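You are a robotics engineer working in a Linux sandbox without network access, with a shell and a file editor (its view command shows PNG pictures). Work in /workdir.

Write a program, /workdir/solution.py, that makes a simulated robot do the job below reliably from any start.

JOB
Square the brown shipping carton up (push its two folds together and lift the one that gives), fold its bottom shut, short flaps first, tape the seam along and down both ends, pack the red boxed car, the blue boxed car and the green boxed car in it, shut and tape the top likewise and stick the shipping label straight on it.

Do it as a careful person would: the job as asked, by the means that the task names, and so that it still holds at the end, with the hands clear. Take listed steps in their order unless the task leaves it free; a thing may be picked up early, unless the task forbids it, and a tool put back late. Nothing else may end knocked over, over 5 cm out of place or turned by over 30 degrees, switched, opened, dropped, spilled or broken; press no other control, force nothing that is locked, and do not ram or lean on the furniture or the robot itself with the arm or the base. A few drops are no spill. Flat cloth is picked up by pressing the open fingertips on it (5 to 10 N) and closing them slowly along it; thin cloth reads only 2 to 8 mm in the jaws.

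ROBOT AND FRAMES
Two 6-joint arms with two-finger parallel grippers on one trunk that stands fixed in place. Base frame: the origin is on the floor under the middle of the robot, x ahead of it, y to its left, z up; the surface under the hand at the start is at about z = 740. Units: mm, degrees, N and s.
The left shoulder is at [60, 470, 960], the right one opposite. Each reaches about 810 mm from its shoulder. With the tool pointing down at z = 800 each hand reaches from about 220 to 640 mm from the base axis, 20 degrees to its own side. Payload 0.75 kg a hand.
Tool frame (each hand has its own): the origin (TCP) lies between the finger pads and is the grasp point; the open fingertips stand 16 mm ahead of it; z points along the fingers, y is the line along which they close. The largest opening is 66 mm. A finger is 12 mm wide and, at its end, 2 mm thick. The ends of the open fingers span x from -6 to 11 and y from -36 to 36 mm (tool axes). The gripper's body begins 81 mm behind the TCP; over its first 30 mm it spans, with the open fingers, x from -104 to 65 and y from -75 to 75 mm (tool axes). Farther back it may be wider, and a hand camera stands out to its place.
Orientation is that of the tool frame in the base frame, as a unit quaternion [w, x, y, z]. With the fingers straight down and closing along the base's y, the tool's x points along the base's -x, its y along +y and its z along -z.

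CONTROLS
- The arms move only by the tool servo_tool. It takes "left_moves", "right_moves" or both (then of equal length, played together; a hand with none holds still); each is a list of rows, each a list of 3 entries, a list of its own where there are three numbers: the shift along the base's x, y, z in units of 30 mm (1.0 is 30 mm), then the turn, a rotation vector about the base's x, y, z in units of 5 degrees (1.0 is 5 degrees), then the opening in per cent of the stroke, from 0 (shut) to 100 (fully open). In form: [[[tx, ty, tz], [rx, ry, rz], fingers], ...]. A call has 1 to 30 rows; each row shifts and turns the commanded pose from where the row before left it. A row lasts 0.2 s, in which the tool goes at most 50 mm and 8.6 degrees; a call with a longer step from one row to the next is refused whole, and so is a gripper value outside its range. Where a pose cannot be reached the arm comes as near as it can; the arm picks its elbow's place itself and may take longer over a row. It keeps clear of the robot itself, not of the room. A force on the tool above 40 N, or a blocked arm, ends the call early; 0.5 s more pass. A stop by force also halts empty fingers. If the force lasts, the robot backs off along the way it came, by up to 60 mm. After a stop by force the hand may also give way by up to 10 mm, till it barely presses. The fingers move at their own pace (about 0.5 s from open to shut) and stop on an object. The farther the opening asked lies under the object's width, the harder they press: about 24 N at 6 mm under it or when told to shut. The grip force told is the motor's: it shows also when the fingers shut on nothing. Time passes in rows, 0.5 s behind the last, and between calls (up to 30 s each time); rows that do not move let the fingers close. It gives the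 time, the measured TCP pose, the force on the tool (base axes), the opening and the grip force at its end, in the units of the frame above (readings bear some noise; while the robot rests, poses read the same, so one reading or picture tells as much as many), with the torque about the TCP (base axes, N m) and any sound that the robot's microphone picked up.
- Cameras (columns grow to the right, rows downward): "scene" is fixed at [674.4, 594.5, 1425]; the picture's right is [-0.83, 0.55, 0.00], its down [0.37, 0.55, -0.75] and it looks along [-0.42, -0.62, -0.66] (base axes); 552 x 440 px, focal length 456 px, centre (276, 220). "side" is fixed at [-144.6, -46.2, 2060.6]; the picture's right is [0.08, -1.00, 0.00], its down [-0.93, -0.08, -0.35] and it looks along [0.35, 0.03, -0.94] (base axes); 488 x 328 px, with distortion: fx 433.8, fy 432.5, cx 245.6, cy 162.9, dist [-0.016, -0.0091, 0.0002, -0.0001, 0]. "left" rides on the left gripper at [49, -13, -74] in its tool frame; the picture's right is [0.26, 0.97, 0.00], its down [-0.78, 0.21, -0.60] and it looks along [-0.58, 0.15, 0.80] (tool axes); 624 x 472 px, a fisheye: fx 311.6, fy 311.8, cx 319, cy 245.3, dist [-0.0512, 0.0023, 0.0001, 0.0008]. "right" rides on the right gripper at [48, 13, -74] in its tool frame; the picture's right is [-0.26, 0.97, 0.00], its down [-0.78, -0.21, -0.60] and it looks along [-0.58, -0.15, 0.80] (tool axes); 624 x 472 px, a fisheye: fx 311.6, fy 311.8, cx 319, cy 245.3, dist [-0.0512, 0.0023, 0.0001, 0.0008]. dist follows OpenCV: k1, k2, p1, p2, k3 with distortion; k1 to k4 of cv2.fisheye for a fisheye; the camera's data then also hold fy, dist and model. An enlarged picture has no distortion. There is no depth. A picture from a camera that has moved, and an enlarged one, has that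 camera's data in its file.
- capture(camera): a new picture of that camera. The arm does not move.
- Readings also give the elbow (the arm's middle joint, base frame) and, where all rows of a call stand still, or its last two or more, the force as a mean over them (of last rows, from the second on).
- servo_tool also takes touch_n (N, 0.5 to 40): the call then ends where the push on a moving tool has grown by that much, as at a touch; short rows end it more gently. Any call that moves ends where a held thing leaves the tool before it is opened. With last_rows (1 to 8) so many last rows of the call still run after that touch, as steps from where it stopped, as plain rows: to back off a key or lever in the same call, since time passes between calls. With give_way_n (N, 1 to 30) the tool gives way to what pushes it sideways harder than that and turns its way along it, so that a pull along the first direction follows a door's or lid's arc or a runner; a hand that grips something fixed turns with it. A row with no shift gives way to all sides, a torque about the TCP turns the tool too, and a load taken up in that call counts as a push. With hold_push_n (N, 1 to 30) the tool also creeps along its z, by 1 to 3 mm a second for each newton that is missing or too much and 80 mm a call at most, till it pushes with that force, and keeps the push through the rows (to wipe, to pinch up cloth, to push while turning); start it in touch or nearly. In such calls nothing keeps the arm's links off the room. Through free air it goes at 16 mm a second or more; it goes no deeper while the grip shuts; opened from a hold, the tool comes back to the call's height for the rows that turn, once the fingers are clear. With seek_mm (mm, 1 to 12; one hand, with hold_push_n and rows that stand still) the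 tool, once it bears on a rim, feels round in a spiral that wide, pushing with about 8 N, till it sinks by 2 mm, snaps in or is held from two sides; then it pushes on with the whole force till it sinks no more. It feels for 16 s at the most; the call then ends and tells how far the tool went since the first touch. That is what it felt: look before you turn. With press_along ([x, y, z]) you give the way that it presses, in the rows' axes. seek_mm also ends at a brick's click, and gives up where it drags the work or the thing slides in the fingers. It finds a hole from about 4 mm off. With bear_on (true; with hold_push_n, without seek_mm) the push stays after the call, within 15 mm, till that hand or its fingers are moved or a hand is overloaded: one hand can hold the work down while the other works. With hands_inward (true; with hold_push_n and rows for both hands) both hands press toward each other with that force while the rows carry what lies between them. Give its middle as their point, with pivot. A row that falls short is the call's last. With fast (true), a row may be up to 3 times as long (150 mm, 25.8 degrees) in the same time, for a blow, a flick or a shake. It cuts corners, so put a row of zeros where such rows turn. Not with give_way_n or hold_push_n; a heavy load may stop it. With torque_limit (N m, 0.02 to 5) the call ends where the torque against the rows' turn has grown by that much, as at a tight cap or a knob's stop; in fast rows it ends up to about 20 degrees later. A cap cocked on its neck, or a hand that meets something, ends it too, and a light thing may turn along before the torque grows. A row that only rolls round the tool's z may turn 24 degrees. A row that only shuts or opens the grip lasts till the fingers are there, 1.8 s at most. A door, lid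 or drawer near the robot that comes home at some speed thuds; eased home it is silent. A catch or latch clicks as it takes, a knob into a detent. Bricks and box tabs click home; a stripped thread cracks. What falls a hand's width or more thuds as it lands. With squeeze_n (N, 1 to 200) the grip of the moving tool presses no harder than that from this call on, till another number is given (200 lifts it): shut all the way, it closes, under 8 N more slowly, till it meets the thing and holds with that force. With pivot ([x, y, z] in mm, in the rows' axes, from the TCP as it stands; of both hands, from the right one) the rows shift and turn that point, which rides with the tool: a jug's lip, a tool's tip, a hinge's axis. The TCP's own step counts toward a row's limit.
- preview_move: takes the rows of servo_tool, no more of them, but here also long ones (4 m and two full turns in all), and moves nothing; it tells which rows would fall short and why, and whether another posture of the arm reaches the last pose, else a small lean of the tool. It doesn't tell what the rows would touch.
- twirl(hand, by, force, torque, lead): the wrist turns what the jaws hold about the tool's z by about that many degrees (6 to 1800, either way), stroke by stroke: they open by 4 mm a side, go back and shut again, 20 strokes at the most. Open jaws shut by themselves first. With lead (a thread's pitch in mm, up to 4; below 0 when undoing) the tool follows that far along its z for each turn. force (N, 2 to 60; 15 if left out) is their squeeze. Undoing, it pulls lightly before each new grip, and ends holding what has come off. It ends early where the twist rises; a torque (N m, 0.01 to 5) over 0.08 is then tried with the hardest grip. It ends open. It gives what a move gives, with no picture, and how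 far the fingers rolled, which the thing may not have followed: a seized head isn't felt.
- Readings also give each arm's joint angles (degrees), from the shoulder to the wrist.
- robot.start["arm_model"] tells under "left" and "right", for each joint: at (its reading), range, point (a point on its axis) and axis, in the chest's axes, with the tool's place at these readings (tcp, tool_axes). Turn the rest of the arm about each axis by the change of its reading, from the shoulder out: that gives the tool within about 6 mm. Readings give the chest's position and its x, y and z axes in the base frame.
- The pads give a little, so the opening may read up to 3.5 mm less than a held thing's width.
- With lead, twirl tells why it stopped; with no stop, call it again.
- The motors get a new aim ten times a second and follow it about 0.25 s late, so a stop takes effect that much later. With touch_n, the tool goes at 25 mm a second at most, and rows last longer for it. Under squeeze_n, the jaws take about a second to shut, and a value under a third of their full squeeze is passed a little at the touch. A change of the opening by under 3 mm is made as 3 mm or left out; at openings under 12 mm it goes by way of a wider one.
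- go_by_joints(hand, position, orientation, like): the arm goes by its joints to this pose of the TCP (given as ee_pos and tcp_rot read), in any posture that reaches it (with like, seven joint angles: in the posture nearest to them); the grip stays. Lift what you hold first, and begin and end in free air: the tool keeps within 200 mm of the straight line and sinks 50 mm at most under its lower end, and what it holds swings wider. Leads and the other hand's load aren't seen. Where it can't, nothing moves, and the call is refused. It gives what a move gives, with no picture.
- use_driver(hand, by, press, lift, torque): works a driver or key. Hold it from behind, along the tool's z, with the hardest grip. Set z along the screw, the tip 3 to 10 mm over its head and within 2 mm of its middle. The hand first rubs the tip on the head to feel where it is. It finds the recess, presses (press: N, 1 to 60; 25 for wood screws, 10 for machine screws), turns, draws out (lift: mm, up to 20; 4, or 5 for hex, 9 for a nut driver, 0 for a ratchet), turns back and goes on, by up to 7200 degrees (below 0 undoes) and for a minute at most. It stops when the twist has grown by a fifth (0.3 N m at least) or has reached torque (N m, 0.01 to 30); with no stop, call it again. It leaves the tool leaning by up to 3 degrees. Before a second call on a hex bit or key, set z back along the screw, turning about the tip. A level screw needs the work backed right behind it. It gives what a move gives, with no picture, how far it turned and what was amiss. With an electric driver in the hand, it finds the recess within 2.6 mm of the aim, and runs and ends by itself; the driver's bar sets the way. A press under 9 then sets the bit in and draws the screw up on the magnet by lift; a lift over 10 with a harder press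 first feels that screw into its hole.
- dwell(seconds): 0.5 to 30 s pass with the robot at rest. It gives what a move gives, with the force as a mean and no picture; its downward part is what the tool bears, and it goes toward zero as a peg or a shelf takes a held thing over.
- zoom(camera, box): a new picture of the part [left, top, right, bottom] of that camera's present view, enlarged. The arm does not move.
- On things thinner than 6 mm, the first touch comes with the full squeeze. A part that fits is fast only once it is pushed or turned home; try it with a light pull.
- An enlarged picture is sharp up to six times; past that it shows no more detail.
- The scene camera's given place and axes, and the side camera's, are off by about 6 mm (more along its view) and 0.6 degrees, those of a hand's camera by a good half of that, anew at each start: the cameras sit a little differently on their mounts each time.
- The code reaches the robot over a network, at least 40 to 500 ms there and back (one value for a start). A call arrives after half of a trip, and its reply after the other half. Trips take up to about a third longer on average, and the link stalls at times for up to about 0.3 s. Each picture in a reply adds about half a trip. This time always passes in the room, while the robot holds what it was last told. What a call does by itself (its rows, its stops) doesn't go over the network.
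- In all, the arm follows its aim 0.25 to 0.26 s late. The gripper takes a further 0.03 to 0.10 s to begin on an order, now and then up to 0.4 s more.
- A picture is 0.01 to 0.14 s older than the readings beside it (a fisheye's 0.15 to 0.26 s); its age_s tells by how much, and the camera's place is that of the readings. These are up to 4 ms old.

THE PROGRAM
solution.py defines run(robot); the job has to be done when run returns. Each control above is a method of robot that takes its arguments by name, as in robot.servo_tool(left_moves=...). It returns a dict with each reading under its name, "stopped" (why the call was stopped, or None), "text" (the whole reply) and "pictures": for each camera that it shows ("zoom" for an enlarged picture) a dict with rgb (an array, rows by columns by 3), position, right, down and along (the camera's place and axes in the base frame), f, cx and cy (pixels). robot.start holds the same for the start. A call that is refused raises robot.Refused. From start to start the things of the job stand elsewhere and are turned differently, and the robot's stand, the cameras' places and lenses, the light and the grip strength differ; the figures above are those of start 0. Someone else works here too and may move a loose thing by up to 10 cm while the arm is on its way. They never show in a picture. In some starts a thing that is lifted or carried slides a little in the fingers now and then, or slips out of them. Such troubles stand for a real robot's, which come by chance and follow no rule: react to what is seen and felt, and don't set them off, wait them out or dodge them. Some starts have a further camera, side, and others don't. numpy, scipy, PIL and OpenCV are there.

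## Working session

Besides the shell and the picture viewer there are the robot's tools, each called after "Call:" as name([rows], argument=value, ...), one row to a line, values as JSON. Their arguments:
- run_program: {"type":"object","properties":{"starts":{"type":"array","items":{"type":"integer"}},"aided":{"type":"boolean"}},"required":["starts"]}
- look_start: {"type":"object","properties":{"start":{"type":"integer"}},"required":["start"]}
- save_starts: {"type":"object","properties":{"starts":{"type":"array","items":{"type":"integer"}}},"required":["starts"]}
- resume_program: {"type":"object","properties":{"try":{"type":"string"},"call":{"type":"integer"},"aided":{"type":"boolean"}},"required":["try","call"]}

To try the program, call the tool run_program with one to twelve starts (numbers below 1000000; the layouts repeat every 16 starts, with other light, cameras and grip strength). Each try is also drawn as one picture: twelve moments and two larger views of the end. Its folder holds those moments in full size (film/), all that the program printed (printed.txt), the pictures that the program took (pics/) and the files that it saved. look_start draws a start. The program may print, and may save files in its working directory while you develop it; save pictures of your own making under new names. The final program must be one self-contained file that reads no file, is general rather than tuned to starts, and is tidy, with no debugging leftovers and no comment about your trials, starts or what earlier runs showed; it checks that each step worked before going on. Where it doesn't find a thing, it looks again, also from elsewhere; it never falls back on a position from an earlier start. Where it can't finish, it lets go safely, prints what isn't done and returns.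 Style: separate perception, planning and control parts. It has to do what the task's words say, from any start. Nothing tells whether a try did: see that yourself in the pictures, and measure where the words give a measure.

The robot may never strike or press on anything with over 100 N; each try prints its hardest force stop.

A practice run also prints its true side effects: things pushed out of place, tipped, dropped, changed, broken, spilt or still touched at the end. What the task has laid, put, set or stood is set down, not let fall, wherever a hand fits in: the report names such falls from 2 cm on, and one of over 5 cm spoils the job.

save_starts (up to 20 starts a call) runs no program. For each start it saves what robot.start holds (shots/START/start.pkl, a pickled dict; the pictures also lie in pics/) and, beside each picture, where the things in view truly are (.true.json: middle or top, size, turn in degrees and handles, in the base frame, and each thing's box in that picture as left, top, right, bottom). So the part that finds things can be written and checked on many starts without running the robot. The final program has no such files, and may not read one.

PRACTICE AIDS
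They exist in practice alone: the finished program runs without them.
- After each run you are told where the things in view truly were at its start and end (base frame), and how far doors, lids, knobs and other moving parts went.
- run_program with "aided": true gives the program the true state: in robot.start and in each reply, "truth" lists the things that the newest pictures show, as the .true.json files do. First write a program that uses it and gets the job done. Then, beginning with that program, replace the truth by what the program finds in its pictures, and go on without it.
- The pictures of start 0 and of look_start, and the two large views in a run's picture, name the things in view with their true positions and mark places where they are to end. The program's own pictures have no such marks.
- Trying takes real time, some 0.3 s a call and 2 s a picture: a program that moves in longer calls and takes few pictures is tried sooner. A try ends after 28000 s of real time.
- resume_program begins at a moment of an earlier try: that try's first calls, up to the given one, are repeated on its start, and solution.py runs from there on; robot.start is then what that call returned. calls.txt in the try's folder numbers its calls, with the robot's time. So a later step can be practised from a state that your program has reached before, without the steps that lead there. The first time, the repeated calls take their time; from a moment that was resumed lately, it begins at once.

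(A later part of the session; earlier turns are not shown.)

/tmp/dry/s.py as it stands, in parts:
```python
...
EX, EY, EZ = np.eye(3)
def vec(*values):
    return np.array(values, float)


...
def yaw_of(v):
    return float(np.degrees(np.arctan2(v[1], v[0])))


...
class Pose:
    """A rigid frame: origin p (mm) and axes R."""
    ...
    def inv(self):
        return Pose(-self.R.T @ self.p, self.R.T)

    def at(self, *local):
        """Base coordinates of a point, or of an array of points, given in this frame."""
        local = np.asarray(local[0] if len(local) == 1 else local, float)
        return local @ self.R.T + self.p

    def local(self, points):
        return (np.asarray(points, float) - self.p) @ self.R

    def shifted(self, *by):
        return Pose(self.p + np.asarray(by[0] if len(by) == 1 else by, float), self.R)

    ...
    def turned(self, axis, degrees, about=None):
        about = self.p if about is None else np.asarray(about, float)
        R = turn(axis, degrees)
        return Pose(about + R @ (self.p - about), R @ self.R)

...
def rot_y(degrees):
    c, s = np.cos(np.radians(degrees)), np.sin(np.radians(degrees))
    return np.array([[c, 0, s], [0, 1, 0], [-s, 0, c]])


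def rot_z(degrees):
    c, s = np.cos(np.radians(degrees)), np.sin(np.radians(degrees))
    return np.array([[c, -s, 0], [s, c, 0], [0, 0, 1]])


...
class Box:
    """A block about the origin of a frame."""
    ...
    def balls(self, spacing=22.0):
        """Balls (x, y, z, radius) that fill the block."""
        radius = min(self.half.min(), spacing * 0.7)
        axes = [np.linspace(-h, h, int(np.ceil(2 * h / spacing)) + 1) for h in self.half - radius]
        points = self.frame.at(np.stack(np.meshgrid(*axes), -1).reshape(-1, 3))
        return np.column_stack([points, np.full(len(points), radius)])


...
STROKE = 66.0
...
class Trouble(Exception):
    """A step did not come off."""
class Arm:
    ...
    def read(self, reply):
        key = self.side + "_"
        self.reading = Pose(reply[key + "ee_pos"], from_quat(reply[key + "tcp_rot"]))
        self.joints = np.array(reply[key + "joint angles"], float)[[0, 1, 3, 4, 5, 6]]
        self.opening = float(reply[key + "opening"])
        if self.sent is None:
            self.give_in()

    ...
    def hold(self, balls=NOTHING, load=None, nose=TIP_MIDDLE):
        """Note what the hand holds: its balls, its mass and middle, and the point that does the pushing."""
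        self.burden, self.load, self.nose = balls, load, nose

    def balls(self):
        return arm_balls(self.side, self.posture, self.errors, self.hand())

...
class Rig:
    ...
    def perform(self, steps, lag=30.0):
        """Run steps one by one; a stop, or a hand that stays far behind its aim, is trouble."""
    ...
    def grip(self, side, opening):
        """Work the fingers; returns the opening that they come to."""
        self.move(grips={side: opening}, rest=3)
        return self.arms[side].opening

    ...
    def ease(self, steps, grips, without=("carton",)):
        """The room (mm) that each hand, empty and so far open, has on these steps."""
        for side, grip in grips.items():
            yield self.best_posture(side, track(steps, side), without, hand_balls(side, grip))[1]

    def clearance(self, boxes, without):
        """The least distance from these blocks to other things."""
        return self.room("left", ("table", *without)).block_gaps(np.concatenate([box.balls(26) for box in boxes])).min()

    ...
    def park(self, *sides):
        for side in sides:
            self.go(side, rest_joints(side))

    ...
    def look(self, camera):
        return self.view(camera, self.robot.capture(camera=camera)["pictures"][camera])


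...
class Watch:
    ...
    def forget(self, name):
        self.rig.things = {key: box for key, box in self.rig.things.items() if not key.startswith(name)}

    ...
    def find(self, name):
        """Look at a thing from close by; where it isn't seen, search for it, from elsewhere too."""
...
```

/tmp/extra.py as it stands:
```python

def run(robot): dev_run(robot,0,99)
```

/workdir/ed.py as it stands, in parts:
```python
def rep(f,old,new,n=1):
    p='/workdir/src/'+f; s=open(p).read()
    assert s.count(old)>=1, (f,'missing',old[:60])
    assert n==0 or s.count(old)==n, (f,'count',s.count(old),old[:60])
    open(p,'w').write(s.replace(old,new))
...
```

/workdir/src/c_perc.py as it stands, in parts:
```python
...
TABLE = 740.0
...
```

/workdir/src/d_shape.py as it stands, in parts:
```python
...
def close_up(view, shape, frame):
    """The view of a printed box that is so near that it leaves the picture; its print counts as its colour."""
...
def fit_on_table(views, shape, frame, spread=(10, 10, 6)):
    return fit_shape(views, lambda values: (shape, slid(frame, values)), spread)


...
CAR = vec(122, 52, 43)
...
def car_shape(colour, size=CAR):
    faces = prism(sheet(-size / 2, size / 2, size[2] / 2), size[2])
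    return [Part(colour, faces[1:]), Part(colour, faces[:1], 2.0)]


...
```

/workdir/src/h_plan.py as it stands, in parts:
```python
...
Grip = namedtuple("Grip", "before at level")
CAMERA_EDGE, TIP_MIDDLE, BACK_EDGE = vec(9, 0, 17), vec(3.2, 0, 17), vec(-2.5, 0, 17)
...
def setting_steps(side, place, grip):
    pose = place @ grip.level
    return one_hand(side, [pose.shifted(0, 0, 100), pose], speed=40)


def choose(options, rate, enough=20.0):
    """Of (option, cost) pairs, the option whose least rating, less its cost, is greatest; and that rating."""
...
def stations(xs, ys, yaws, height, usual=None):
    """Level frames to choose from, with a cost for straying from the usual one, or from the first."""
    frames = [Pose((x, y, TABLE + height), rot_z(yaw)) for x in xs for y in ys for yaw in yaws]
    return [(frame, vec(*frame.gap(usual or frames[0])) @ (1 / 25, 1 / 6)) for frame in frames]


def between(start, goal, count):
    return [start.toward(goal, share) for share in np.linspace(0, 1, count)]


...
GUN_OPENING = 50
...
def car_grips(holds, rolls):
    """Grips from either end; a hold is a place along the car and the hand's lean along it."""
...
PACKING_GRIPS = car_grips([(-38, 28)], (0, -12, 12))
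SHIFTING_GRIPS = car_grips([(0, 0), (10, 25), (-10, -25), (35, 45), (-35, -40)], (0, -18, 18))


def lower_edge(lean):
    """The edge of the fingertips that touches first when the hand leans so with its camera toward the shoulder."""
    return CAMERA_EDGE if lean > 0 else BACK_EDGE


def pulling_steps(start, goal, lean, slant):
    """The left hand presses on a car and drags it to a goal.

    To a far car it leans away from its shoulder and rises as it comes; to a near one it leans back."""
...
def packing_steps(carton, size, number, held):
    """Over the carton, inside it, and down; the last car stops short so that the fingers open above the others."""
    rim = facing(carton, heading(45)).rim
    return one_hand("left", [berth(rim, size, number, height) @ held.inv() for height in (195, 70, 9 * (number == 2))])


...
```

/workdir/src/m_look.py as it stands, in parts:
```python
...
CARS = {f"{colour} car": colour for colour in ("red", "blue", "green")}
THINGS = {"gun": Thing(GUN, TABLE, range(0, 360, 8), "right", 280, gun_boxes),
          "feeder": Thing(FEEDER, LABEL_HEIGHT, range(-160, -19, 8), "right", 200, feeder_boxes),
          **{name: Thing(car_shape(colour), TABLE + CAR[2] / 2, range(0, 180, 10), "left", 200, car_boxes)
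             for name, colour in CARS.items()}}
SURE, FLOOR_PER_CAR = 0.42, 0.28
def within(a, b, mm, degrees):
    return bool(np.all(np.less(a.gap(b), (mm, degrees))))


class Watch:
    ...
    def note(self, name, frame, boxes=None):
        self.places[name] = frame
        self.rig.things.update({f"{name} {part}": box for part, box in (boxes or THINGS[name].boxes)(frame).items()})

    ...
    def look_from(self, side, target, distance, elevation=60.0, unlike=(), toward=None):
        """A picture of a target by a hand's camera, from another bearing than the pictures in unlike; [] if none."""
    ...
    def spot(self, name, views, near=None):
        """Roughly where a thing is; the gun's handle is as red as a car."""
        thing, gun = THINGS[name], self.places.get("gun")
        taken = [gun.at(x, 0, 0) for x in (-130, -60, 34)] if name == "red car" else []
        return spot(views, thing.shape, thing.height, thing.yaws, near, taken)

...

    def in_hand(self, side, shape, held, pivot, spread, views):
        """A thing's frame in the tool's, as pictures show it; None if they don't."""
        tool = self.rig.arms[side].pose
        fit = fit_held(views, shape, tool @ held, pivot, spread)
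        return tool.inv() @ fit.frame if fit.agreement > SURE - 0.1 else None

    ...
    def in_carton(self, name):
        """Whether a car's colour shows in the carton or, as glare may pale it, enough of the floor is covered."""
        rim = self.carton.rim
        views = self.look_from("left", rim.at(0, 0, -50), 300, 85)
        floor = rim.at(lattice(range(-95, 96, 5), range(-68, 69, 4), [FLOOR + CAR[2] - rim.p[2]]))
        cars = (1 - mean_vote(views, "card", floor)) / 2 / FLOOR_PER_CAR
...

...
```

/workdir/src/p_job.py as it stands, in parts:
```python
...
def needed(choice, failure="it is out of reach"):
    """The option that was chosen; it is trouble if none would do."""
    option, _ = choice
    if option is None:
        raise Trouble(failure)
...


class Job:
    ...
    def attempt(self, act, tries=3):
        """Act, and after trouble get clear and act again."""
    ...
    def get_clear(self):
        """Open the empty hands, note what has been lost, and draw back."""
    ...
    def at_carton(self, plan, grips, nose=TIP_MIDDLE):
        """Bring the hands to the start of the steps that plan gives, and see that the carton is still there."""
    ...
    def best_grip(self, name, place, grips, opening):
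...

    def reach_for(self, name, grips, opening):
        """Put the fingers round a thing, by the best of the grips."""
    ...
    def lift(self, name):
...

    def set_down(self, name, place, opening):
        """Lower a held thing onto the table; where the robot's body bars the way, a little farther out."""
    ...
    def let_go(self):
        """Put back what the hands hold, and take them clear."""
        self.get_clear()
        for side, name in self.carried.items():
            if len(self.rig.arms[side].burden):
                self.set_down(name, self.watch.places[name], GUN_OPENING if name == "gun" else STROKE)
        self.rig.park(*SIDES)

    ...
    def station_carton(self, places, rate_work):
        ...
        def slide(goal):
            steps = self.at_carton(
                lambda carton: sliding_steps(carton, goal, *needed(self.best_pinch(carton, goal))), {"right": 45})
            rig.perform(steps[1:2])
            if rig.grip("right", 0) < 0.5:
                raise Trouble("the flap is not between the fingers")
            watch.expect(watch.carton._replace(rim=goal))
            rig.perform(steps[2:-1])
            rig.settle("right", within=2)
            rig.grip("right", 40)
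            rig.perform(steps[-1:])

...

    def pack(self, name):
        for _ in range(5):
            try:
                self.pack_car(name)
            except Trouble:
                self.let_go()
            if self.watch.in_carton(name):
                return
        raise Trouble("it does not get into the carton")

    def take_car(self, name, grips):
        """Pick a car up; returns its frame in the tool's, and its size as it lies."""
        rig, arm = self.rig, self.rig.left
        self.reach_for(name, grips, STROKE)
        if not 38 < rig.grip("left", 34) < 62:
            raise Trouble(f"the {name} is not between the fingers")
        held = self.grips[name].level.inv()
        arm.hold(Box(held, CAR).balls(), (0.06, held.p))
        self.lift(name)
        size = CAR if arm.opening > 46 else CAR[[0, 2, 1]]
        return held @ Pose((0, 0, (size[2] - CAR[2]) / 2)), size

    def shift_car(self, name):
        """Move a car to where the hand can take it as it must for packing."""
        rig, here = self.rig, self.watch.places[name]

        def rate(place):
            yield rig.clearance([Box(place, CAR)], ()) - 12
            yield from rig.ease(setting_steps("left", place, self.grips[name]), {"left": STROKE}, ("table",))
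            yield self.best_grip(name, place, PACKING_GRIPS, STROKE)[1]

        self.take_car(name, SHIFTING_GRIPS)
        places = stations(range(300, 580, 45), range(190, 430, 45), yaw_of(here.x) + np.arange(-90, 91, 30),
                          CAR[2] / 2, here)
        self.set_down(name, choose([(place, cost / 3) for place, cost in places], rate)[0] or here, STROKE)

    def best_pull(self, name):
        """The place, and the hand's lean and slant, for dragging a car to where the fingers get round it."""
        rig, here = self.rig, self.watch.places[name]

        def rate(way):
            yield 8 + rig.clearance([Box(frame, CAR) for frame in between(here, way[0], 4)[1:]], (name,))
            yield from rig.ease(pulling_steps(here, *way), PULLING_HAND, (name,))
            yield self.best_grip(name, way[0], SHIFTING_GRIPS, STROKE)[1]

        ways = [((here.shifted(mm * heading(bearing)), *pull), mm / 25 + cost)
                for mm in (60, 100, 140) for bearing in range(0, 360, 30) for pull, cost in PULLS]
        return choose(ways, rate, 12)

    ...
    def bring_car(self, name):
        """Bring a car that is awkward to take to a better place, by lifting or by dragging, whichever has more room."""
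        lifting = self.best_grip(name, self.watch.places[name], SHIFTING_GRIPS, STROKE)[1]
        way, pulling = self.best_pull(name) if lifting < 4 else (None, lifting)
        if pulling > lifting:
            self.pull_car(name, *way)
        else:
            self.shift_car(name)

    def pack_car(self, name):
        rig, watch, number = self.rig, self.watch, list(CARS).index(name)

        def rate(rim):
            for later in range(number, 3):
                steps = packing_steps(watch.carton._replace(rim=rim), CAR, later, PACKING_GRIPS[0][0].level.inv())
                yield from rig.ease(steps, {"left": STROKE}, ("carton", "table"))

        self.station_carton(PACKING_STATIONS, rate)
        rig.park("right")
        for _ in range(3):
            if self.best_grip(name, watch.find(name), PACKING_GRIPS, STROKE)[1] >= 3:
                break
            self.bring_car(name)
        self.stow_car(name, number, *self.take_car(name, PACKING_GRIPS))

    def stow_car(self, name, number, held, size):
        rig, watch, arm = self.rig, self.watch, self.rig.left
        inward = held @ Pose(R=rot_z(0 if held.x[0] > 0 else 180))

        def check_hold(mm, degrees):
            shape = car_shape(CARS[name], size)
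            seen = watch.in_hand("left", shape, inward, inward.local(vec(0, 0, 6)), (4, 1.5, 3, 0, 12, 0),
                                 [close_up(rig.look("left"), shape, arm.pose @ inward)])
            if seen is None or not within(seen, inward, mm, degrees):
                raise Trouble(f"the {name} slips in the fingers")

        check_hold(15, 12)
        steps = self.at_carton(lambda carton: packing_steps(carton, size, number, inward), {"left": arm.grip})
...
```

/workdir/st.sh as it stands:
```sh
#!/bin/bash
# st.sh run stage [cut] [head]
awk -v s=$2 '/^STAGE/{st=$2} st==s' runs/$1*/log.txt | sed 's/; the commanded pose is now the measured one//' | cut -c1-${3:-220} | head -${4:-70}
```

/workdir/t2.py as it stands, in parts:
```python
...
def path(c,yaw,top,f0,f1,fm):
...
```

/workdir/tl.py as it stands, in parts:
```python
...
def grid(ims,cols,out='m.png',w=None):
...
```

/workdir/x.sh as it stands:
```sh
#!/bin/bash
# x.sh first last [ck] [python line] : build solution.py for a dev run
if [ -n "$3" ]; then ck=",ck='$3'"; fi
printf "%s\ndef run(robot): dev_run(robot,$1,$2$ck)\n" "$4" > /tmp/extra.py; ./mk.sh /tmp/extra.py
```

View /workdir/m.png

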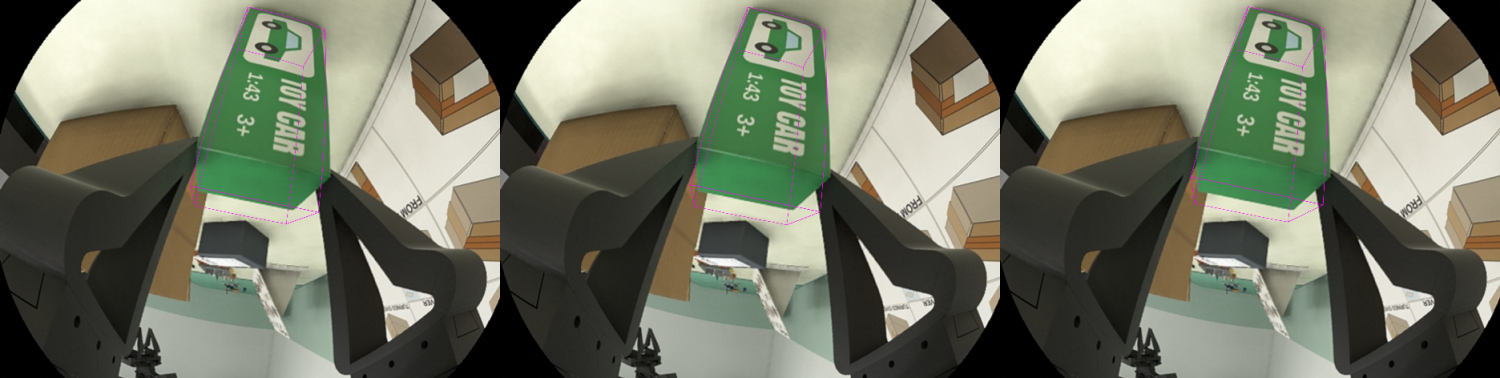

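```bash
cd /workdir && grep -n "self.held" src/p_job.py; grep -n -A22 "^class Box" src/*.py; sed -n 145,162p src/d_shape.py; grep -n "^def rot_" src/*.py; cat runs/132_start126/printed.txt | tail -5; cat mk.sh ed.py
```

```text
34:        self.held = None
482:        self.held = held
510:        return tape_stroke(*needed(self.best_slopes(rim, self.held, slope), "the seam is out of reach"), push)
514:        self.hold_gun(self.watch.in_hand("right", GUN, self.held, PINCH, (3, 0, 4, 0, 6, 3), views) or self.held)
526:            rig.perform(gun_steps(rim.shifted(0, 0, raised), self.held, part, left), lag=38)
530:            return roll(onto, left), roll(along, left, roller_sunk(arm.pose @ self.held, arm.lag(), rim))
532:        rig.begin(gun_steps(rim, self.held, sum(self.best_stroke(rim, push, slope), [])), {"right": 0}, pace=0.7)
src/f_space.py:5:class Box:
src/f_space.py-6-    """A block about the origin of a frame."""
src/f_space.py-7-
src/f_space.py-8-    def __init__(self, frame, size):
src/f_space.py-9-        self.frame, self.half = frame, np.asarray(size, float) / 2
src/f_space.py-10-
src/f_space.py-11-    @classmethod
src/f_space.py-12-    def between(cls, frame, low, high):
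src/f_space.py-13-        return cls(frame @ Pose(np.add(low, high) / 2), np.subtract(high, low))
src/f_space.py-14-
src/f_space.py-15-    def balls(self, spacing=22.0):
src/f_space.py-16-        """Balls (x, y, z, radius) that fill the block."""
src/f_space.py-17-        radius = min(self.half.min(), spacing * 0.7)
src/f_space.py-18-        axes = [np.linspace(-h, h, int(np.ceil(2 * h / spacing)) + 1) for h in self.half - radius]
src/f_space.py-19-        points = self.frame.at(np.stack(np.meshgrid(*axes), -1).reshape(-1, 3))
src/f_space.py-20-        return np.column_stack([points, np.full(len(points), radius)])
src/f_space.py-21-
src/f_space.py-22-
src/f_space.py-23-FIXTURES = {"table": Box.between(Pose(), (150, -1500, 600), (1500, 1500, TABLE)),
src/f_space.py-24-            "robot": Box.between(Pose(), (-400, -700, 700), (178, 700, 848)),
src/f_space.py-25-            "table left": Box.between(Pose(), (150, 620, 700), (1500, 1500, TABLE + 60)),
src/f_space.py-26-            "table right": Box.between(Pose(), (150, -1500, 700), (1500, -560, TABLE + 60))}
src/f_space.py-27-
    allowed = (X > 150) & (np.abs(Y) < 560) if near is None else np.hypot(X - near[0], Y - near[1]) < 160
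    for point in taken:
        allowed &= np.hypot(X - point[0], Y - point[1]) > 70
    best = (-np.inf, None)
    for yaw in yaws:
        canvas, score = np.zeros((2 * reach + 1,) * 2, np.uint8), 0.0
        for number, part in enumerate(shape, 1):
            for face in part.rings @ rot_z(yaw).T:
                cv2.fillPoly(canvas, [np.int32((face[:, 1::-1] / cell + reach) * 16)], number, cv2.LINE_8, 4)
        for number, (part, plan) in enumerate(zip(shape, plans), 1):
            alike = np.isin(canvas, [n for n, other in enumerate(shape, 1) if other.stuff == part.stuff])
            own, around = canvas == number, ndimage.binary_dilation(alike, iterations=4) & ~alike
            if own.any():
                kernel = np.float32(own / own.sum() - around / around.sum())
                score = score + cv2.filter2D(plan, -1, kernel, borderType=cv2.BORDER_CONSTANT)
        i, j = np.unravel_index(np.where(allowed, score, -np.inf).argmax(), X.shape)
        best = max(best, (score[i, j], Pose((xs[i], ys[j], height), rot_z(yaw))), key=lambda pair: pair[0])
    return best[1]
src/a_geom.py:137:def rot_y(degrees):
src/a_geom.py:142:def rot_z(degrees):
#!/bin/bash
cat src/[a-z]_*.py src/dev.py "$@" > solution.py && python3 -m py_compile solution.py
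def rep(f,old,new,n=1):
    p='/workdir/src/'+f; s=open(p).read()
    assert s.count(old)>=1, (f,'missing',old[:60])
    assert n==0 or s.count(old)==n, (f,'count',s.count(old),old[:60])
    open(p,'w').write(s.replace(old,new))
def between(f,a,b,new):
    p='/workdir/src/'+f; s=open(p).read(); assert s.count(a)==1,(f,s.count(a),a); i=s.index(a); j=s.index(b,i+1) if b else len(s)
    open(p,'w').write(s[:i]+new+s[j:])
```

```bash
cd /workdir && cat > /tmp/e.py <<'E'
import sys; sys.path.insert(0,'/workdir')
from ed import *
rep('h_plan.py','''SHIFTING_GRIPS = car_grips([(0, 0), (10, 25), (-10, -25), (35, 45), (-35, -40)], (0, -18, 18))
''','''SHIFTING_GRIPS = car_grips([(0, 0), (10, 25), (-10, -25), (35, 45), (-35, -40)], (0, -18, 18))
END_GRIPS = car_grips([(-38, -45), (-38, -65)], (0,))


def laying_grip(held, size):
    """The grip in which a held car is laid down; where the hand would lean too far, the table tips the car level."""
    tool = held.inv().shifted(0, 0, (size[2] - CAR[2]) / 2)
    lean = np.degrees(np.arctan2(-tool.z[0], -tool.z[2]))
    level = tool.turned(EY, np.clip(lean, -45, 45) - lean, about=tool.at(TIP_MIDDLE))
    return Grip(level, level, level)
''')
rep('m_look.py','''    def in_hand(self, side''','''    def on_end(self, name):
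        """The level frame of a car that has come to stand on its end; None if it lies."""
        shape, near, views = car_shape(CARS[name], CAR[::-1]), self.places[name].p, []
        for _ in range(2):
            views += self.look_from("left", near, 320, 55, views)
        standing = fit_on_table(views, shape, spot(views, shape, TABLE + CAR[0] / 2, range(0, 180, 15), near))
        lying = fit_on_table(views, THINGS[name].shape, self.spot(name, views, near))
        return standing.frame if standing.agreement > max(SURE, lying.agreement) else None

    def in_hand(self, side''')
rep('p_job.py','''        self.held = None
''','''        self.held, self.car_size = None, CAR
''')
rep('p_job.py','''            if len(self.rig.arms[side].burden):
                self.set_down(name, self.watch.places[name], GUN_OPENING if name == "gun" else STROKE)
''','''            if len(self.rig.arms[side].burden) and name in CARS:
                self.lay_car_down(name)
            elif len(self.rig.arms[side].burden):
                self.set_down(name, self.watch.places[name], GUN_OPENING)
''')
between('p_job.py','    def pack(self, name):','    def best_pull(self','''    def pack(self, name):
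        for again in range(5):
            try:
                if again:
                    self.right_car(name)
                self.pack_car(name)
            except Trouble:
                self.attempt(self.let_go)
            if self.watch.in_carton(name):
                return
        raise Trouble("it does not get into the carton")

    def hold_car(self, held):
        self.held = held
        self.rig.left.hold(Box(held, self.car_size).balls(), (0.06, held.p))

    def take_car(self, name, grips):
        self.reach_for(name, grips, STROKE)
        if not 38 < self.rig.grip("left", 34) < 62:
            raise Trouble(f"the {name} is not between the fingers")
        self.hold_car(self.grips[name].level.inv())
        self.lift(name)
        self.car_size = CAR if self.rig.left.opening > 46 else CAR[[0, 2, 1]]
        self.hold_car(self.held @ Pose((0, 0, (self.car_size[2] - CAR[2]) / 2)))

    def car_sits(self, name, mm, degrees):
        """Whether the held car is seen to sit as it did; if it has swung in the pads, that is noted."""
        shape, held = car_shape(CARS[name], self.car_size), self.held
        view = close_up(self.rig.look("left"), shape, self.rig.left.pose @ held)
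        seen = self.watch.in_hand("left", shape, held, held.local(vec(0, 0, 6)), (4, 1.5, 3, 0, 12, 0), [view])
        if seen and not within(seen, held, mm, degrees):
            self.hold_car(seen)
        return seen is not None and self.held is held

    def lay_car_down(self, name):
        """Lay the held car where the hand can take it as it must for packing."""
        rig, was = self.rig, self.watch.places[name]
        here = Pose((*was.p[:2], TABLE + CAR[2] / 2), rot_z(yaw_of(was.y) - 90))

        def rate(place):
            yield rig.clearance([Box(place, CAR)], ()) - 12
            yield from rig.ease(setting_steps("left", place, self.grips[name]), {"left": STROKE}, ("table",))
            yield self.best_grip(name, place, PACKING_GRIPS, STROKE)[1]

        if not self.car_sits(name, 25, 20):
            self.get_clear()
        self.grips[name] = laying_grip(self.held, self.car_size)
        places = stations(range(300, 580, 45), range(190, 430, 45), yaw_of(here.x) + np.arange(-90, 91, 30),
                          CAR[2] / 2, here)
        if len(rig.left.burden):
            self.set_down(name, choose([(place, cost / 3) for place, cost in places], rate)[0] or here, STROKE)

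    def right_car(self, name):
        """If a car stands on its end, take it by the top and lay it down."""
        standing = self.watch.on_end(name)
        if standing:
            frames = [(standing @ Pose(R=rot_z(side) @ rot_y(90)), 0) for side in (0, 180)]
            self.watch.note(name, needed(choose(frames, lambda at: [self.best_grip(name, at, END_GRIPS, STROKE)[1]])))
            self.take_car(name, END_GRIPS)
            self.lay_car_down(name)

''')
rep('p_job.py','''        else:
            self.shift_car(name)
''','''        else:
            self.take_car(name, SHIFTING_GRIPS)
            self.lay_car_down(name)
''')
between('p_job.py','        self.stow_car(name, number, *self','        try:\n            rig.perform(steps[1:2])','''        self.take_car(name, PACKING_GRIPS)
        self.stow_car(name, number)

    def stow_car(self, name, number):
        rig, arm = self.rig, self.rig.left
        inward = self.held @ Pose(R=rot_z(0 if self.held.x[0] > 0 else 180))

        def check_hold(mm, degrees):
            if not self.car_sits(name, mm, degrees):
                raise Trouble(f"the {name} slips in the fingers")

        check_hold(15, 12)
        steps = self.at_carton(lambda carton: packing_steps(carton, self.car_size, number, inward), {"left": arm.grip})
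''')
E
python3 /tmp/e.py && grep -n "shift_car" src/*.py *.py *.sh | grep -v solution; grep -n "carried" src/*.py; sed -n '/def stow_car/,/def best_labelling/p' src/p_job.py
```

```text
src/h_plan.py:321:        carried = set_on_table(Pose((1 - share) * body.at(spot) + share * goal.at(spot) - R @ spot, R), height)
src/h_plan.py:324:            inward = SIDE[side] * np.sign(body.y[1]) * carried.y
src/h_plan.py:326:            hands[side] = reaching(carried.at(spot) - inward * (HALF_WALLS[1] + gap + 0.1 * (lean + abs(slant))), axes)
src/p_job.py:33:        self.carried = {}
src/p_job.py:146:        self.carried[THINGS[name].side] = name
src/p_job.py:170:        for side, name in self.carried.items():
    def stow_car(self, name, number):
        rig, arm = self.rig, self.rig.left
        inward = self.held @ Pose(R=rot_z(0 if self.held.x[0] > 0 else 180))

        def check_hold(mm, degrees):
            if not self.car_sits(name, mm, degrees):
                raise Trouble(f"the {name} slips in the fingers")

        check_hold(15, 12)
        steps = self.at_carton(lambda carton: packing_steps(carton, self.car_size, number, inward), {"left": arm.grip})
        try:
            rig.perform(steps[1:2])
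            rig.settle("left")
            check_hold(30, 18)
            rig.perform(steps[2:], lag=20)
        except Trouble:
            rig.move(steps[0].hands, speed=60)
            raise
        arm.hold()
        rig.grip("left", STROKE if number < 2 else arm.opening + 7)
        rig.perform(one_hand("left", [arm.aim.advanced(-25), steps[0].hands["left"]], speed=90))

    # ------------------------------------------------------------ the label

    def best_labelling(self, rim):
```

```bash
cd /workdir && ./x.sh 9 9 132_start126 "FILM=lambda f,n: f in('set_down','lift'); CAMS=['scene']; HALF=170" && echo ok
```

```text
ok
```

Call:
resume_program(try="runs/132_start126", call=470, aided=true)

```text
start 126: the program ran to its end; ended at 1324 s after 89 calls; force stops 0; side effects: none; picture: runs/133_start126/film.png
truly, at the start (base frame, mm): brown shipping carton middle [361.0, 111.0, 742.0], turned -101.0 degrees; red boxed car middle [265.0, 329.0, 761.0], turned -86.0 degrees; brown shipping carton inside top [315.0, 121.0, 816.0], turned -101.0 degrees; blue boxed car middle [458.0, 335.0, 761.0], turned -95.0 degrees; green boxed car middle [548.0, 107.0, 761.0], turned -98.0 degrees; shipping label middle [498.0, -310.0, 815.0], turned -62.0 degrees; brown shipping carton back wall middle [332.0, -31.0, 751.0], turned to 178.0 degrees (shut 90.0, open 0.0); brown shipping carton back top flap middle [421.0, -48.0, 751.0], turned to 0.0 degrees (shut 90.0, open 0.0); brown shipping carton back bottom flap middle [244.0, -13.0, 751.0], turned to 0.0 degrees (shut 90.0, open 0.0); brown shipping carton front top flap middle [449.0, 94.0, 742.0], turned to 0.0 degrees (shut 90.0, open 0.0); brown shipping carton left wall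 middle [366.0, 139.0, 748.0], turned to 2.0 degrees (shut 90.0, open 0.0); brown shipping carton left bottom flap middle [282.0, 155.0, 748.0], turned to 0.0 degrees (shut 90.0, open 0.0); brown shipping carton left top flap middle [451.0, 122.0, 748.0], turned to 0.0 degrees (shut 90.0, open 0.0); brown shipping carton front bottom flap middle [273.0, 129.0, 742.0], turned to 0.0 degrees (shut 90.0, open 0.0); red tape gun middle [309.0, -312.0, 769.0], turned -73.0 degrees; label feeder middle [521.0, -297.0, 777.0], turned -62.0 degrees
truly, at the end (base frame, mm): brown shipping carton middle [388.0, -84.0, 795.0], turned -173.0 degrees; red boxed car middle [447.0, -1.0, 769.0], turned -88.0 degrees; brown shipping carton inside top [380.0, -10.0, 748.0], turned -173.0 degrees; blue boxed car middle [312.0, -20.0, 769.0], turned -77.0 degrees; green boxed car middle [379.0, -11.0, 765.0], turned -82.0 degrees; shipping label middle [498.0, -310.0, 815.0], turned -62.0 degrees; brown shipping carton back top flap middle [368.0, 77.0, 882.0], turned to -21.6 degrees (shut 90.0, open 0.0); brown shipping carton left top flap middle [480.0, 2.0, 881.0], turned to 0.1 degrees (shut 90.0, open 0.0); brown shipping carton right top flap middle [278.0, -22.0, 881.0], turned to -0.0 degrees (shut 90.0, open 0.0); brown shipping carton front top flap middle [390.0, -97.0, 883.0], turned to -20.1 degrees (shut 90.0, open 0.0); brown shipping carton back wall middle [369.0, 63.0, 795.0], turned to 90.7 degrees (shut 90.0, open 0.0); brown shipping carton left wall middle [480.0, 2.0, 795.0], turned to 89.3 degrees (shut 90.0, open 0.0); brown shipping carton right wall middle [278.0, -22.0, 795.0], turned to 89.3 degrees (shut 90.0, open 0.0); brown shipping carton back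 bottom flap middle [374.0, 27.0, 742.0], turned to 90.0 degrees (shut 90.0, open 0.0); brown shipping carton left bottom flap middle [443.0, -3.0, 745.0], turned to 89.7 degrees (shut 90.0, open 0.0); brown shipping carton right bottom flap middle [314.0, -18.0, 745.0], turned to 89.7 degrees (shut 90.0, open 0.0)
truly, parts that move: brown shipping carton back wall turns from 90 (shut) to 0 (open) degrees: 178 at the start, 45 to 178 on the way, 90.7 at the end; brown shipping carton back top flap turns from 90 (shut) to 0 (open) degrees: 0 at the start, -47.3 to 2.2 on the way, -21.6 at the end; brown shipping carton back bottom flap turns from 90 (shut) to 0 (open) degrees: 0 at the start, -1.5 to 90.3 on the way, 90 at the end; brown shipping carton front top flap turns from 90 (shut) to 0 (open) degrees: 0 at the start, -44.6 to 2.6 on the way, -20.1 at the end; brown shipping carton left wall turns from 90 (shut) to 0 (open) degrees: 2 at the start, 2 to 135 on the way, 89.3 at the end; brown shipping carton left bottom flap turns from 90 (shut) to 0 (open) degrees: 0 at the start, -10.8 to 134.1 on the way, 89.7 at the end; brown shipping carton left top flap turns from 90 (shut) to 0 (open) degrees: 0 at the start, -0.1 to 0.1 on the way, 0.1 at the end; brown shipping carton front bottom flap turns from 90 (shut) to 0 (open) degrees: 0 at the start, 0 to 90.3 on the way, 90 at the end
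```

```bash
cd /workdir && ./st.sh 133_start126 9 200 70; ls runs/133_start126/f*.png
```

```text
STAGE 9 packing the green car call 470 clock 1156.8 cpu 1
  chose best_place (379,-15,848)7 20
  fit find green 0473l (550,102,762)80 d [ 2.1  0.1 -2.1] a0.56 err(0,0,0) -0 tilt0
  chose best_grip G(-33,0,19)(-5,0,-9) 1
  rated best_grip G(-33,0,19)(-5,0,-9) 1
  fit stayed green 0478l (550,102,762)80 d [-0.2  0.1  0.4] a0.84 err(-1,0,0) -0 tilt0
   do reach_for 2256 #479 (1,1,1)
   do reach_for 2258 #482 (0,-2,-1)
   grip left 34 50.4 25.9N
   do lift 2269 #488 (-3,1,-2)
  fit in_hand green 0489l (553,101,865)80 d [-0.2 -0.6  1.5 -0.2] a0.94 err(-1,1,-1) 1 tilt1
  chose lay_car_down (570,190,762)80 20
   do set_down 2279 #494 (1,-1,1)
   do set_down 2287 #497 (1,1,1)
  fit find green 0499l (570,190,762)79 d [-0.4 -0.2 -0.9] a0.69 err(-1,0,0) -0 tilt0
  fit stayed green 0504l (570,190,762)79 d [ 0.7 -0.2  0.2] a0.93 err(-1,0,0) 0 tilt0
   do reach_for 2256 #505 (0,-1,-1)
   do reach_for 2258 #509 (0,0,0)
   grip left 34 50.4 25.9N
   do lift 2269 #512 (1,0,1)
  fit in_hand green 0513l (565,161,807)79 d [  2.2  -0.9 -28.9  61.6] a0.76 err(-1,-2,2) -2 tilt66
  TROUBLE 513 the green car slips in the fingers @ run:3136 pack:2720 pack_car:2822 stow_car:2832 check_hold:2830
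  fit in_hand green 0516l (568,184,860)79 d [ 0.3 -0.1 -0.2 -0.1] a0.74 err(0,-1,1) -2 tilt66
  chose lay_car_down (570,370,762)79 20
   do set_down 2279 #521 (2,1,-2)
   do set_down 2287 #524 (1,1,1)
  vote in_carton card 0528l -0.06
  vote in_carton green 0528l -1.00
  spot green (505,340,801)165
  fit on_end green 0530l,0532l (506,344,801)171 d [0.8 4.4 5.9] a0.13 err(-64,-25,40) -89 tilt0
  spot green (565,370,762)80
  fit on_end green 0530l,0532l (568,373,762)81 d [3.1 3.3 0.9] a0.76 err(-1,4,0) 1 tilt0
  chose best_place (379,-15,848)7 20
  fit find green 0534l (568,371,762)80 d [-2.2  1.4  1. ] a0.59 err(-2,2,0) 0 tilt0
  fit stayed green 0538l (567,369,762)80 d [-0.4 -2.2 -0.3] a0.93 err(-2,0,0) -0 tilt0
   do reach_for 2256 #539 (0,0,1)
   do reach_for 2258 #540 (0,0,-1)
   grip left 34 50.4 26.1N
   do lift 2269 #543 (0,0,2)
  fit in_hand green 0544l (569,371,860)80 d [ 0.8 -0.7  0.9  0.2] a0.96 err(-3,0,1) -1 tilt0
  fit carton_stayed card 0550r (380,-9,848)7 d [ 0.9  6.1 -0.5] a0.85 
   do stow_car 2835 #551 (1,0,0)
  fit in_hand green 0552l (378,-15,839)97 d [ 0.9 -0.6  0.7  0.3] a0.96 err(0,-1,0) -0 tilt0
   do stow_car 2838 #553 (0,-1,1)
   grip left 57.4 57.4 0.1N
   do stow_car 2844 #556 (1,0,2) (-1,0,1)
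  vote in_carton card 0558l -0.58
  vote in_carton green 0558l -0.93
END call 559 clock 1323.8 cpu 9
runs/133_start126/f00scene.png
runs/133_start126/f01scene.png
runs/133_start126/f02scene.png
runs/133_start126/f03scene.png
runs/133_start126/f04scene.png
runs/133_start126/f05scene.png
runs/133_start126/f06scene.png
runs/133_start126/film.png
```

```bash
cd /workdir && ./x.sh 9 9 132_start126 "FILM=lambda f,n: f in('set_down','lift'); CAMS=['scene']; HALF=170
def _pack(job,name,old=Job.pack):
    rig=job.rig; job.car_size=CAR
    for a in rig.arms.values(): a.give_in()
    job.watch.know(job.watch.carton._replace(rim=Pose((379,-15,848),rot_z(7))))
    job.watch.places[name]=Pose((570,192,762),rot_z(79)); job.watch.forget(name)
    rig.left.grip=34; shoot(rig,rig.left.tip); rig.grip('left',66); rig.back_off('left'); shoot(rig,rig.left.tip); rig.park('left')
    job.watch.in_carton(name); job.right_car(name)
    old(job,name)
Job.pack=_pack" && echo ok
```

```text
ok
```

Call:
resume_program(try="runs/132_start126", call=502, aided=true)

```text
start 126: the program ran to its end; ended at 1312 s after 50 calls; force stops 0; side effects: none; picture: runs/134_start126/film.png
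truly, at the start (base frame, mm): brown shipping carton middle [361.0, 111.0, 742.0], turned -101.0 degrees; red boxed car middle [265.0, 329.0, 761.0], turned -86.0 degrees; brown shipping carton inside top [315.0, 121.0, 816.0], turned -101.0 degrees; blue boxed car middle [458.0, 335.0, 761.0], turned -95.0 degrees; green boxed car middle [548.0, 107.0, 761.0], turned -98.0 degrees; shipping label middle [498.0, -310.0, 815.0], turned -62.0 degrees; brown shipping carton back wall middle [332.0, -31.0, 751.0], turned to 178.0 degrees (shut 90.0, open 0.0); brown shipping carton back top flap middle [421.0, -48.0, 751.0], turned to 0.0 degrees (shut 90.0, open 0.0); brown shipping carton back bottom flap middle [244.0, -13.0, 751.0], turned to 0.0 degrees (shut 90.0, open 0.0); brown shipping carton front top flap middle [449.0, 94.0, 742.0], turned to 0.0 degrees (shut 90.0, open 0.0); brown shipping carton left wall middle [366.0, 139.0, 748.0], turned to 2.0 degrees (shut 90.0, open 0.0); brown shipping carton left bottom flap middle [282.0, 155.0, 748.0], turned to 0.0 degrees (shut 90.0, open 0.0); brown shipping carton left top flap middle [451.0, 122.0, 748.0], turned to 0.0 degrees (shut 90.0, open 0.0); brown shipping carton front bottom flap middle [273.0, 129.0, 742.0], turned to 0.0 degrees (shut 90.0, open 0.0); red tape gun middle [309.0, -312.0, 769.0], turned -73.0 degrees; label feeder middle [521.0, -297.0, 777.0], turned -62.0 degrees
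truly, at the end (base frame, mm): brown shipping carton middle [388.0, -84.0, 795.0], turned -173.0 degrees; red boxed car middle [447.0, -1.0, 769.0], turned -88.0 degrees; brown shipping carton inside top [380.0, -10.0, 748.0], turned -173.0 degrees; blue boxed car middle [312.0, -20.0, 769.0], turned -77.0 degrees; green boxed car middle [379.0, -11.0, 765.0], turned -82.0 degrees; shipping label middle [498.0, -310.0, 815.0], turned -62.0 degrees; brown shipping carton back top flap middle [368.0, 77.0, 882.0], turned to -21.6 degrees (shut 90.0, open 0.0); brown shipping carton left top flap middle [480.0, 2.0, 881.0], turned to 0.1 degrees (shut 90.0, open 0.0); brown shipping carton front top flap middle [390.0, -97.0, 883.0], turned to -20.1 degrees (shut 90.0, open 0.0); brown shipping carton right top flap middle [278.0, -22.0, 881.0], turned to -0.0 degrees (shut 90.0, open 0.0); brown shipping carton back wall middle [369.0, 63.0, 795.0], turned to 90.7 degrees (shut 90.0, open 0.0); brown shipping carton left wall middle [480.0, 2.0, 795.0], turned to 89.3 degrees (shut 90.0, open 0.0); brown shipping carton right wall middle [278.0, -22.0, 795.0], turned to 89.3 degrees (shut 90.0, open 0.0); brown shipping carton back bottom flap middle [374.0, 27.0, 742.0], turned to 90.0 degrees (shut 90.0, open 0.0); brown shipping carton left bottom flap middle [443.0, -3.0, 745.0], turned to 89.7 degrees (shut 90.0, open 0.0); brown shipping carton right bottom flap middle [314.0, -18.0, 745.0], turned to 89.7 degrees (shut 90.0, open 0.0)
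truly, parts that move: brown shipping carton back wall turns from 90 (shut) to 0 (open) degrees: 178 at the start, 90.7 to 178 on the way, 90.7 at the end; brown shipping carton back top flap turns from 90 (shut) to 0 (open) degrees: 0 at the start, -21.6 to 0 on the way, -21.6 at the end; brown shipping carton back bottom flap turns from 90 (shut) to 0 (open) degrees: 0 at the start, 0 to 90 on the way, 90 at the end; brown shipping carton front top flap turns from 90 (shut) to 0 (open) degrees: 0 at the start, -20.1 to 0 on the way, -20.1 at the end; brown shipping carton left wall turns from 90 (shut) to 0 (open) degrees: 2 at the start, 2 to 89.3 on the way, 89.3 at the end; brown shipping carton left bottom flap turns from 90 (shut) to 0 (open) degrees: 0 at the start, 0 to 89.7 on the way, 89.7 at the end; brown shipping carton left top flap turns from 90 (shut) to 0 (open) degrees: 0 at the start, 0 to 0.1 on the way, 0.1 at the end; brown shipping carton front bottom flap turns from 90 (shut) to 0 (open) degrees: 0 at the start, 0 to 90 on the way, 90 at the end
```

```bash
cd /workdir && ./st.sh 134_start126 9 200 70; python3 - <<'E'
exec(open('/workdir/tl.py').read())
grid([np.array(Image.open(f)) for f in sorted(glob.glob('/workdir/runs/134_start126/f*scene.png'))],4,w=330)
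E
```

```text
STAGE 9 packing the green car call 470 clock 1221.8 cpu 1
    ! 472 servo_tool  ['heard: thud']
   grip left 66 65.9 0.0N
  vote in_carton card 0479l -0.07
  vote in_carton green 0479l -1.00
  spot green (505,205,801)165
  fit on_end green 0481l,0483l (533,167,801)165 d [ 27.6 -37.7   0.2] a0.11 err(-39,-25,40) 86 tilt0
  spot green (570,195,762)80
  fit on_end green 0481l,0483l (572,194,762)79 d [ 1.5 -1.3 -0.9] a0.61 err(0,1,0) -0 tilt0
  chose best_place (379,-15,848)7 20
  fit find green 0487l (572,194,762)79 d [1.6 2.1 0.1] a0.64 err(0,2,1) -0 tilt0
  fit stayed green 0491l (571,193,762)79 d [-0.3 -1.2  0.2] a0.93 err(-1,1,1) 0 tilt0
   do reach_for 2256 #492 (-1,-1,1)
   do reach_for 2258 #496 (0,0,-3)
   grip left 34 50.4 25.4N
   do lift 2269 #501 (0,2,2)
  fit in_hand green 0502l (572,192,861)79 d [ 0.3 -1.1  1.6  0.7] a0.96 err(-1,0,1) 0 tilt0
  fit carton_stayed card 0508r (380,-10,848)7 d [ 0.6  5.2 -0.3] a0.85 
   do stow_car 2835 #509 (0,1,-2)
  fit in_hand green 0513l (380,-15,839)97 d [ 0.6 -1.1  1.4  0.5] a0.96 err(0,0,0) -0 tilt0
   do stow_car 2838 #514 (1,-1,0)
   grip left 57.4 57.4 0.0N
   do stow_car 2844 #517 (0,2,1) (-2,0,0)
  vote in_carton card 0519l -0.58
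  vote in_carton green 0519l -0.93
END call 520 clock 1312.3 cpu 6
```

View /workdir/m.png

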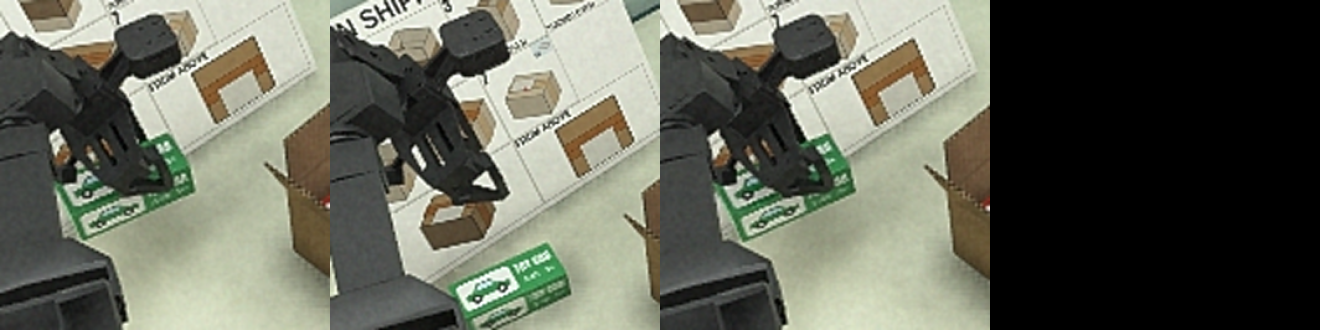

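```bash
cd /workdir && cat > /tmp/hook.py <<'E'
FILM=lambda f,n: f in('set_down','lift'); CAMS=['scene']; HALF=170
def _pack(job,name,old=Job.pack):
    rig=job.rig; job.car_size=CAR; rig.park('right')
    for k in range(3):
        job.watch.find(name); job.take_car(name,SHIFTING_GRIPS)
        job.grips[name]=laying_grip(job.held,CAR)
        G=car_grips([(-38,-45)],(0,))
        pl=choose(stations((420,460,380),(300,260,340),range(0,180,20),CAR[2]/2),lambda p:[rig.ease(setting_steps('left',p,job.grips[name]),{'left':66},('table',)).__next__(),job.best_grip(name,p,G,66)[1]])[0]
        job.set_down(name,pl,66); break
    for x,y,a in ((480,300,30),(330,330,100),(540,200,160)):
        job.watch.find(name); job.take_car(name,G)
        g=job.grips[name]=laying_grip(job.held,job.car_size)
        ups=[(Pose((x,y,TABLE+61),rot_z(a+b)@rot_y(s)),0) for b in (0,180,90,270) for s in (90,-90)]
        up=choose(ups,lambda p: rig.ease(setting_steps('left',p,g),{'left':66},()))[0]
        job.set_down(name,up,66); rig.park('left'); job.watch.forget(name); job.watch.places[name]=Pose((x+25,y-30,762),rot_z(a+40))
        job.watch.in_carton(name); job.right_car(name); rig.park('left')
        if job.best_grip(name,job.watch.find(name),G,66)[1]<0:
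            job.take_car(name,SHIFTING_GRIPS); job.grips[name]=laying_grip(job.held,job.car_size)
            pl=choose(stations((420,460,380),(300,260,340),range(0,180,20),CAR[2]/2),lambda p:[rig.ease(setting_steps('left',p,job.grips[name]),{'left':66},('table',)).__next__(),job.best_grip(name,p,G,66)[1]])[0]
            job.set_down(name,pl,66)
    old(job,name)
Job.pack=_pack
E
./x.sh 9 9 132_start126 "$(cat /tmp/hook.py)" && echo ok
```

```text
ok
```

Call:
resume_program(try="runs/132_start126", call=470, aided=true)

```text
start 126: the program ran to its end; ended at 1527 s after 169 calls; force stops 0; side effects: none; picture: runs/135_start126/film.png
truly, at the start (base frame, mm): brown shipping carton middle [361.0, 111.0, 742.0], turned -101.0 degrees; red boxed car middle [265.0, 329.0, 761.0], turned -86.0 degrees; brown shipping carton inside top [315.0, 121.0, 816.0], turned -101.0 degrees; blue boxed car middle [458.0, 335.0, 761.0], turned -95.0 degrees; green boxed car middle [548.0, 107.0, 761.0], turned -98.0 degrees; shipping label middle [498.0, -310.0, 815.0], turned -62.0 degrees; brown shipping carton back wall middle [332.0, -31.0, 751.0], turned to 178.0 degrees (shut 90.0, open 0.0); brown shipping carton back top flap middle [421.0, -48.0, 751.0], turned to 0.0 degrees (shut 90.0, open 0.0); brown shipping carton back bottom flap middle [244.0, -13.0, 751.0], turned to 0.0 degrees (shut 90.0, open 0.0); brown shipping carton front top flap middle [449.0, 94.0, 742.0], turned to 0.0 degrees (shut 90.0, open 0.0); brown shipping carton left wall middle [366.0, 139.0, 748.0], turned to 2.0 degrees (shut 90.0, open 0.0); brown shipping carton left bottom flap middle [282.0, 155.0, 748.0], turned to 0.0 degrees (shut 90.0, open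 0.0); brown shipping carton left top flap middle [451.0, 122.0, 748.0], turned to 0.0 degrees (shut 90.0, open 0.0); brown shipping carton front bottom flap middle [273.0, 129.0, 742.0], turned to 0.0 degrees (shut 90.0, open 0.0); red tape gun middle [309.0, -312.0, 769.0], turned -73.0 degrees; label feeder middle [521.0, -297.0, 777.0], turned -62.0 degrees
truly, at the end (base frame, mm): brown shipping carton middle [388.0, -84.0, 795.0], turned -173.0 degrees; red boxed car middle [447.0, -1.0, 769.0], turned -88.0 degrees; brown shipping carton inside top [380.0, -10.0, 748.0], turned -173.0 degrees; blue boxed car middle [314.0, -20.0, 769.0], turned -77.0 degrees; green boxed car middle [540.0, 204.0, 801.0], turned -25.0 degrees; shipping label middle [498.0, -310.0, 815.0], turned -62.0 degrees; carton leaflet middle [754.0, 95.0, 873.0], turned -88.0 degrees; red tape gun middle [311.0, -327.0, 769.0], turned -71.0 degrees; brown shipping carton left top flap middle [480.0, 2.0, 881.0], turned to 0.1 degrees (shut 90.0, open 0.0); guide pillar middle [305.0, -595.0, 775.0], turned -90.0 degrees; brown shipping carton back top flap middle [368.0, 77.0, 882.0], turned to -21.6 degrees (shut 90.0, open 0.0); brown shipping carton left wall middle [480.0, 2.0, 795.0], turned to 89.3 degrees (shut 90.0, open 0.0); cavity insert middle [385.0, -600.0, 753.0], turned 86.0 degrees; guide pillar middle [305.0, -655.0, 775.0], turned -90.0 degrees; brown shipping carton back wall middle [369.0, 63.0, 795.0], turned to 90.7 degrees (shut 90.0, open 0.0); cavity insert middle [460.0, -600.0, 753.0], turned -87.0 degrees
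truly, parts that move: brown shipping carton back wall turns from 90 (shut) to 0 (open) degrees: 178 at the start, 90.7 to 178 on the way, 90.7 at the end; brown shipping carton back top flap turns from 90 (shut) to 0 (open) degrees: 0 at the start, -21.6 to 0 on the way, -21.6 at the end; brown shipping carton back bottom flap turns from 90 (shut) to 0 (open) degrees: 0 at the start, 0 to 90 on the way, 90 at the end; brown shipping carton front top flap turns from 90 (shut) to 0 (open) degrees: 0 at the start, -20.1 to 0 on the way, -20.1 at the end; brown shipping carton left wall turns from 90 (shut) to 0 (open) degrees: 2 at the start, 2 to 89.3 on the way, 89.3 at the end; brown shipping carton left bottom flap turns from 90 (shut) to 0 (open) degrees: 0 at the start, 0 to 89.7 on the way, 89.7 at the end; brown shipping carton left top flap turns from 90 (shut) to 0 (open) degrees: 0 at the start, 0 to 0.1 on the way, 0.1 at the end; brown shipping carton front bottom flap turns from 90 (shut) to 0 (open) degrees: 0 at the start, 0 to 90 on the way, 90 at the end
```

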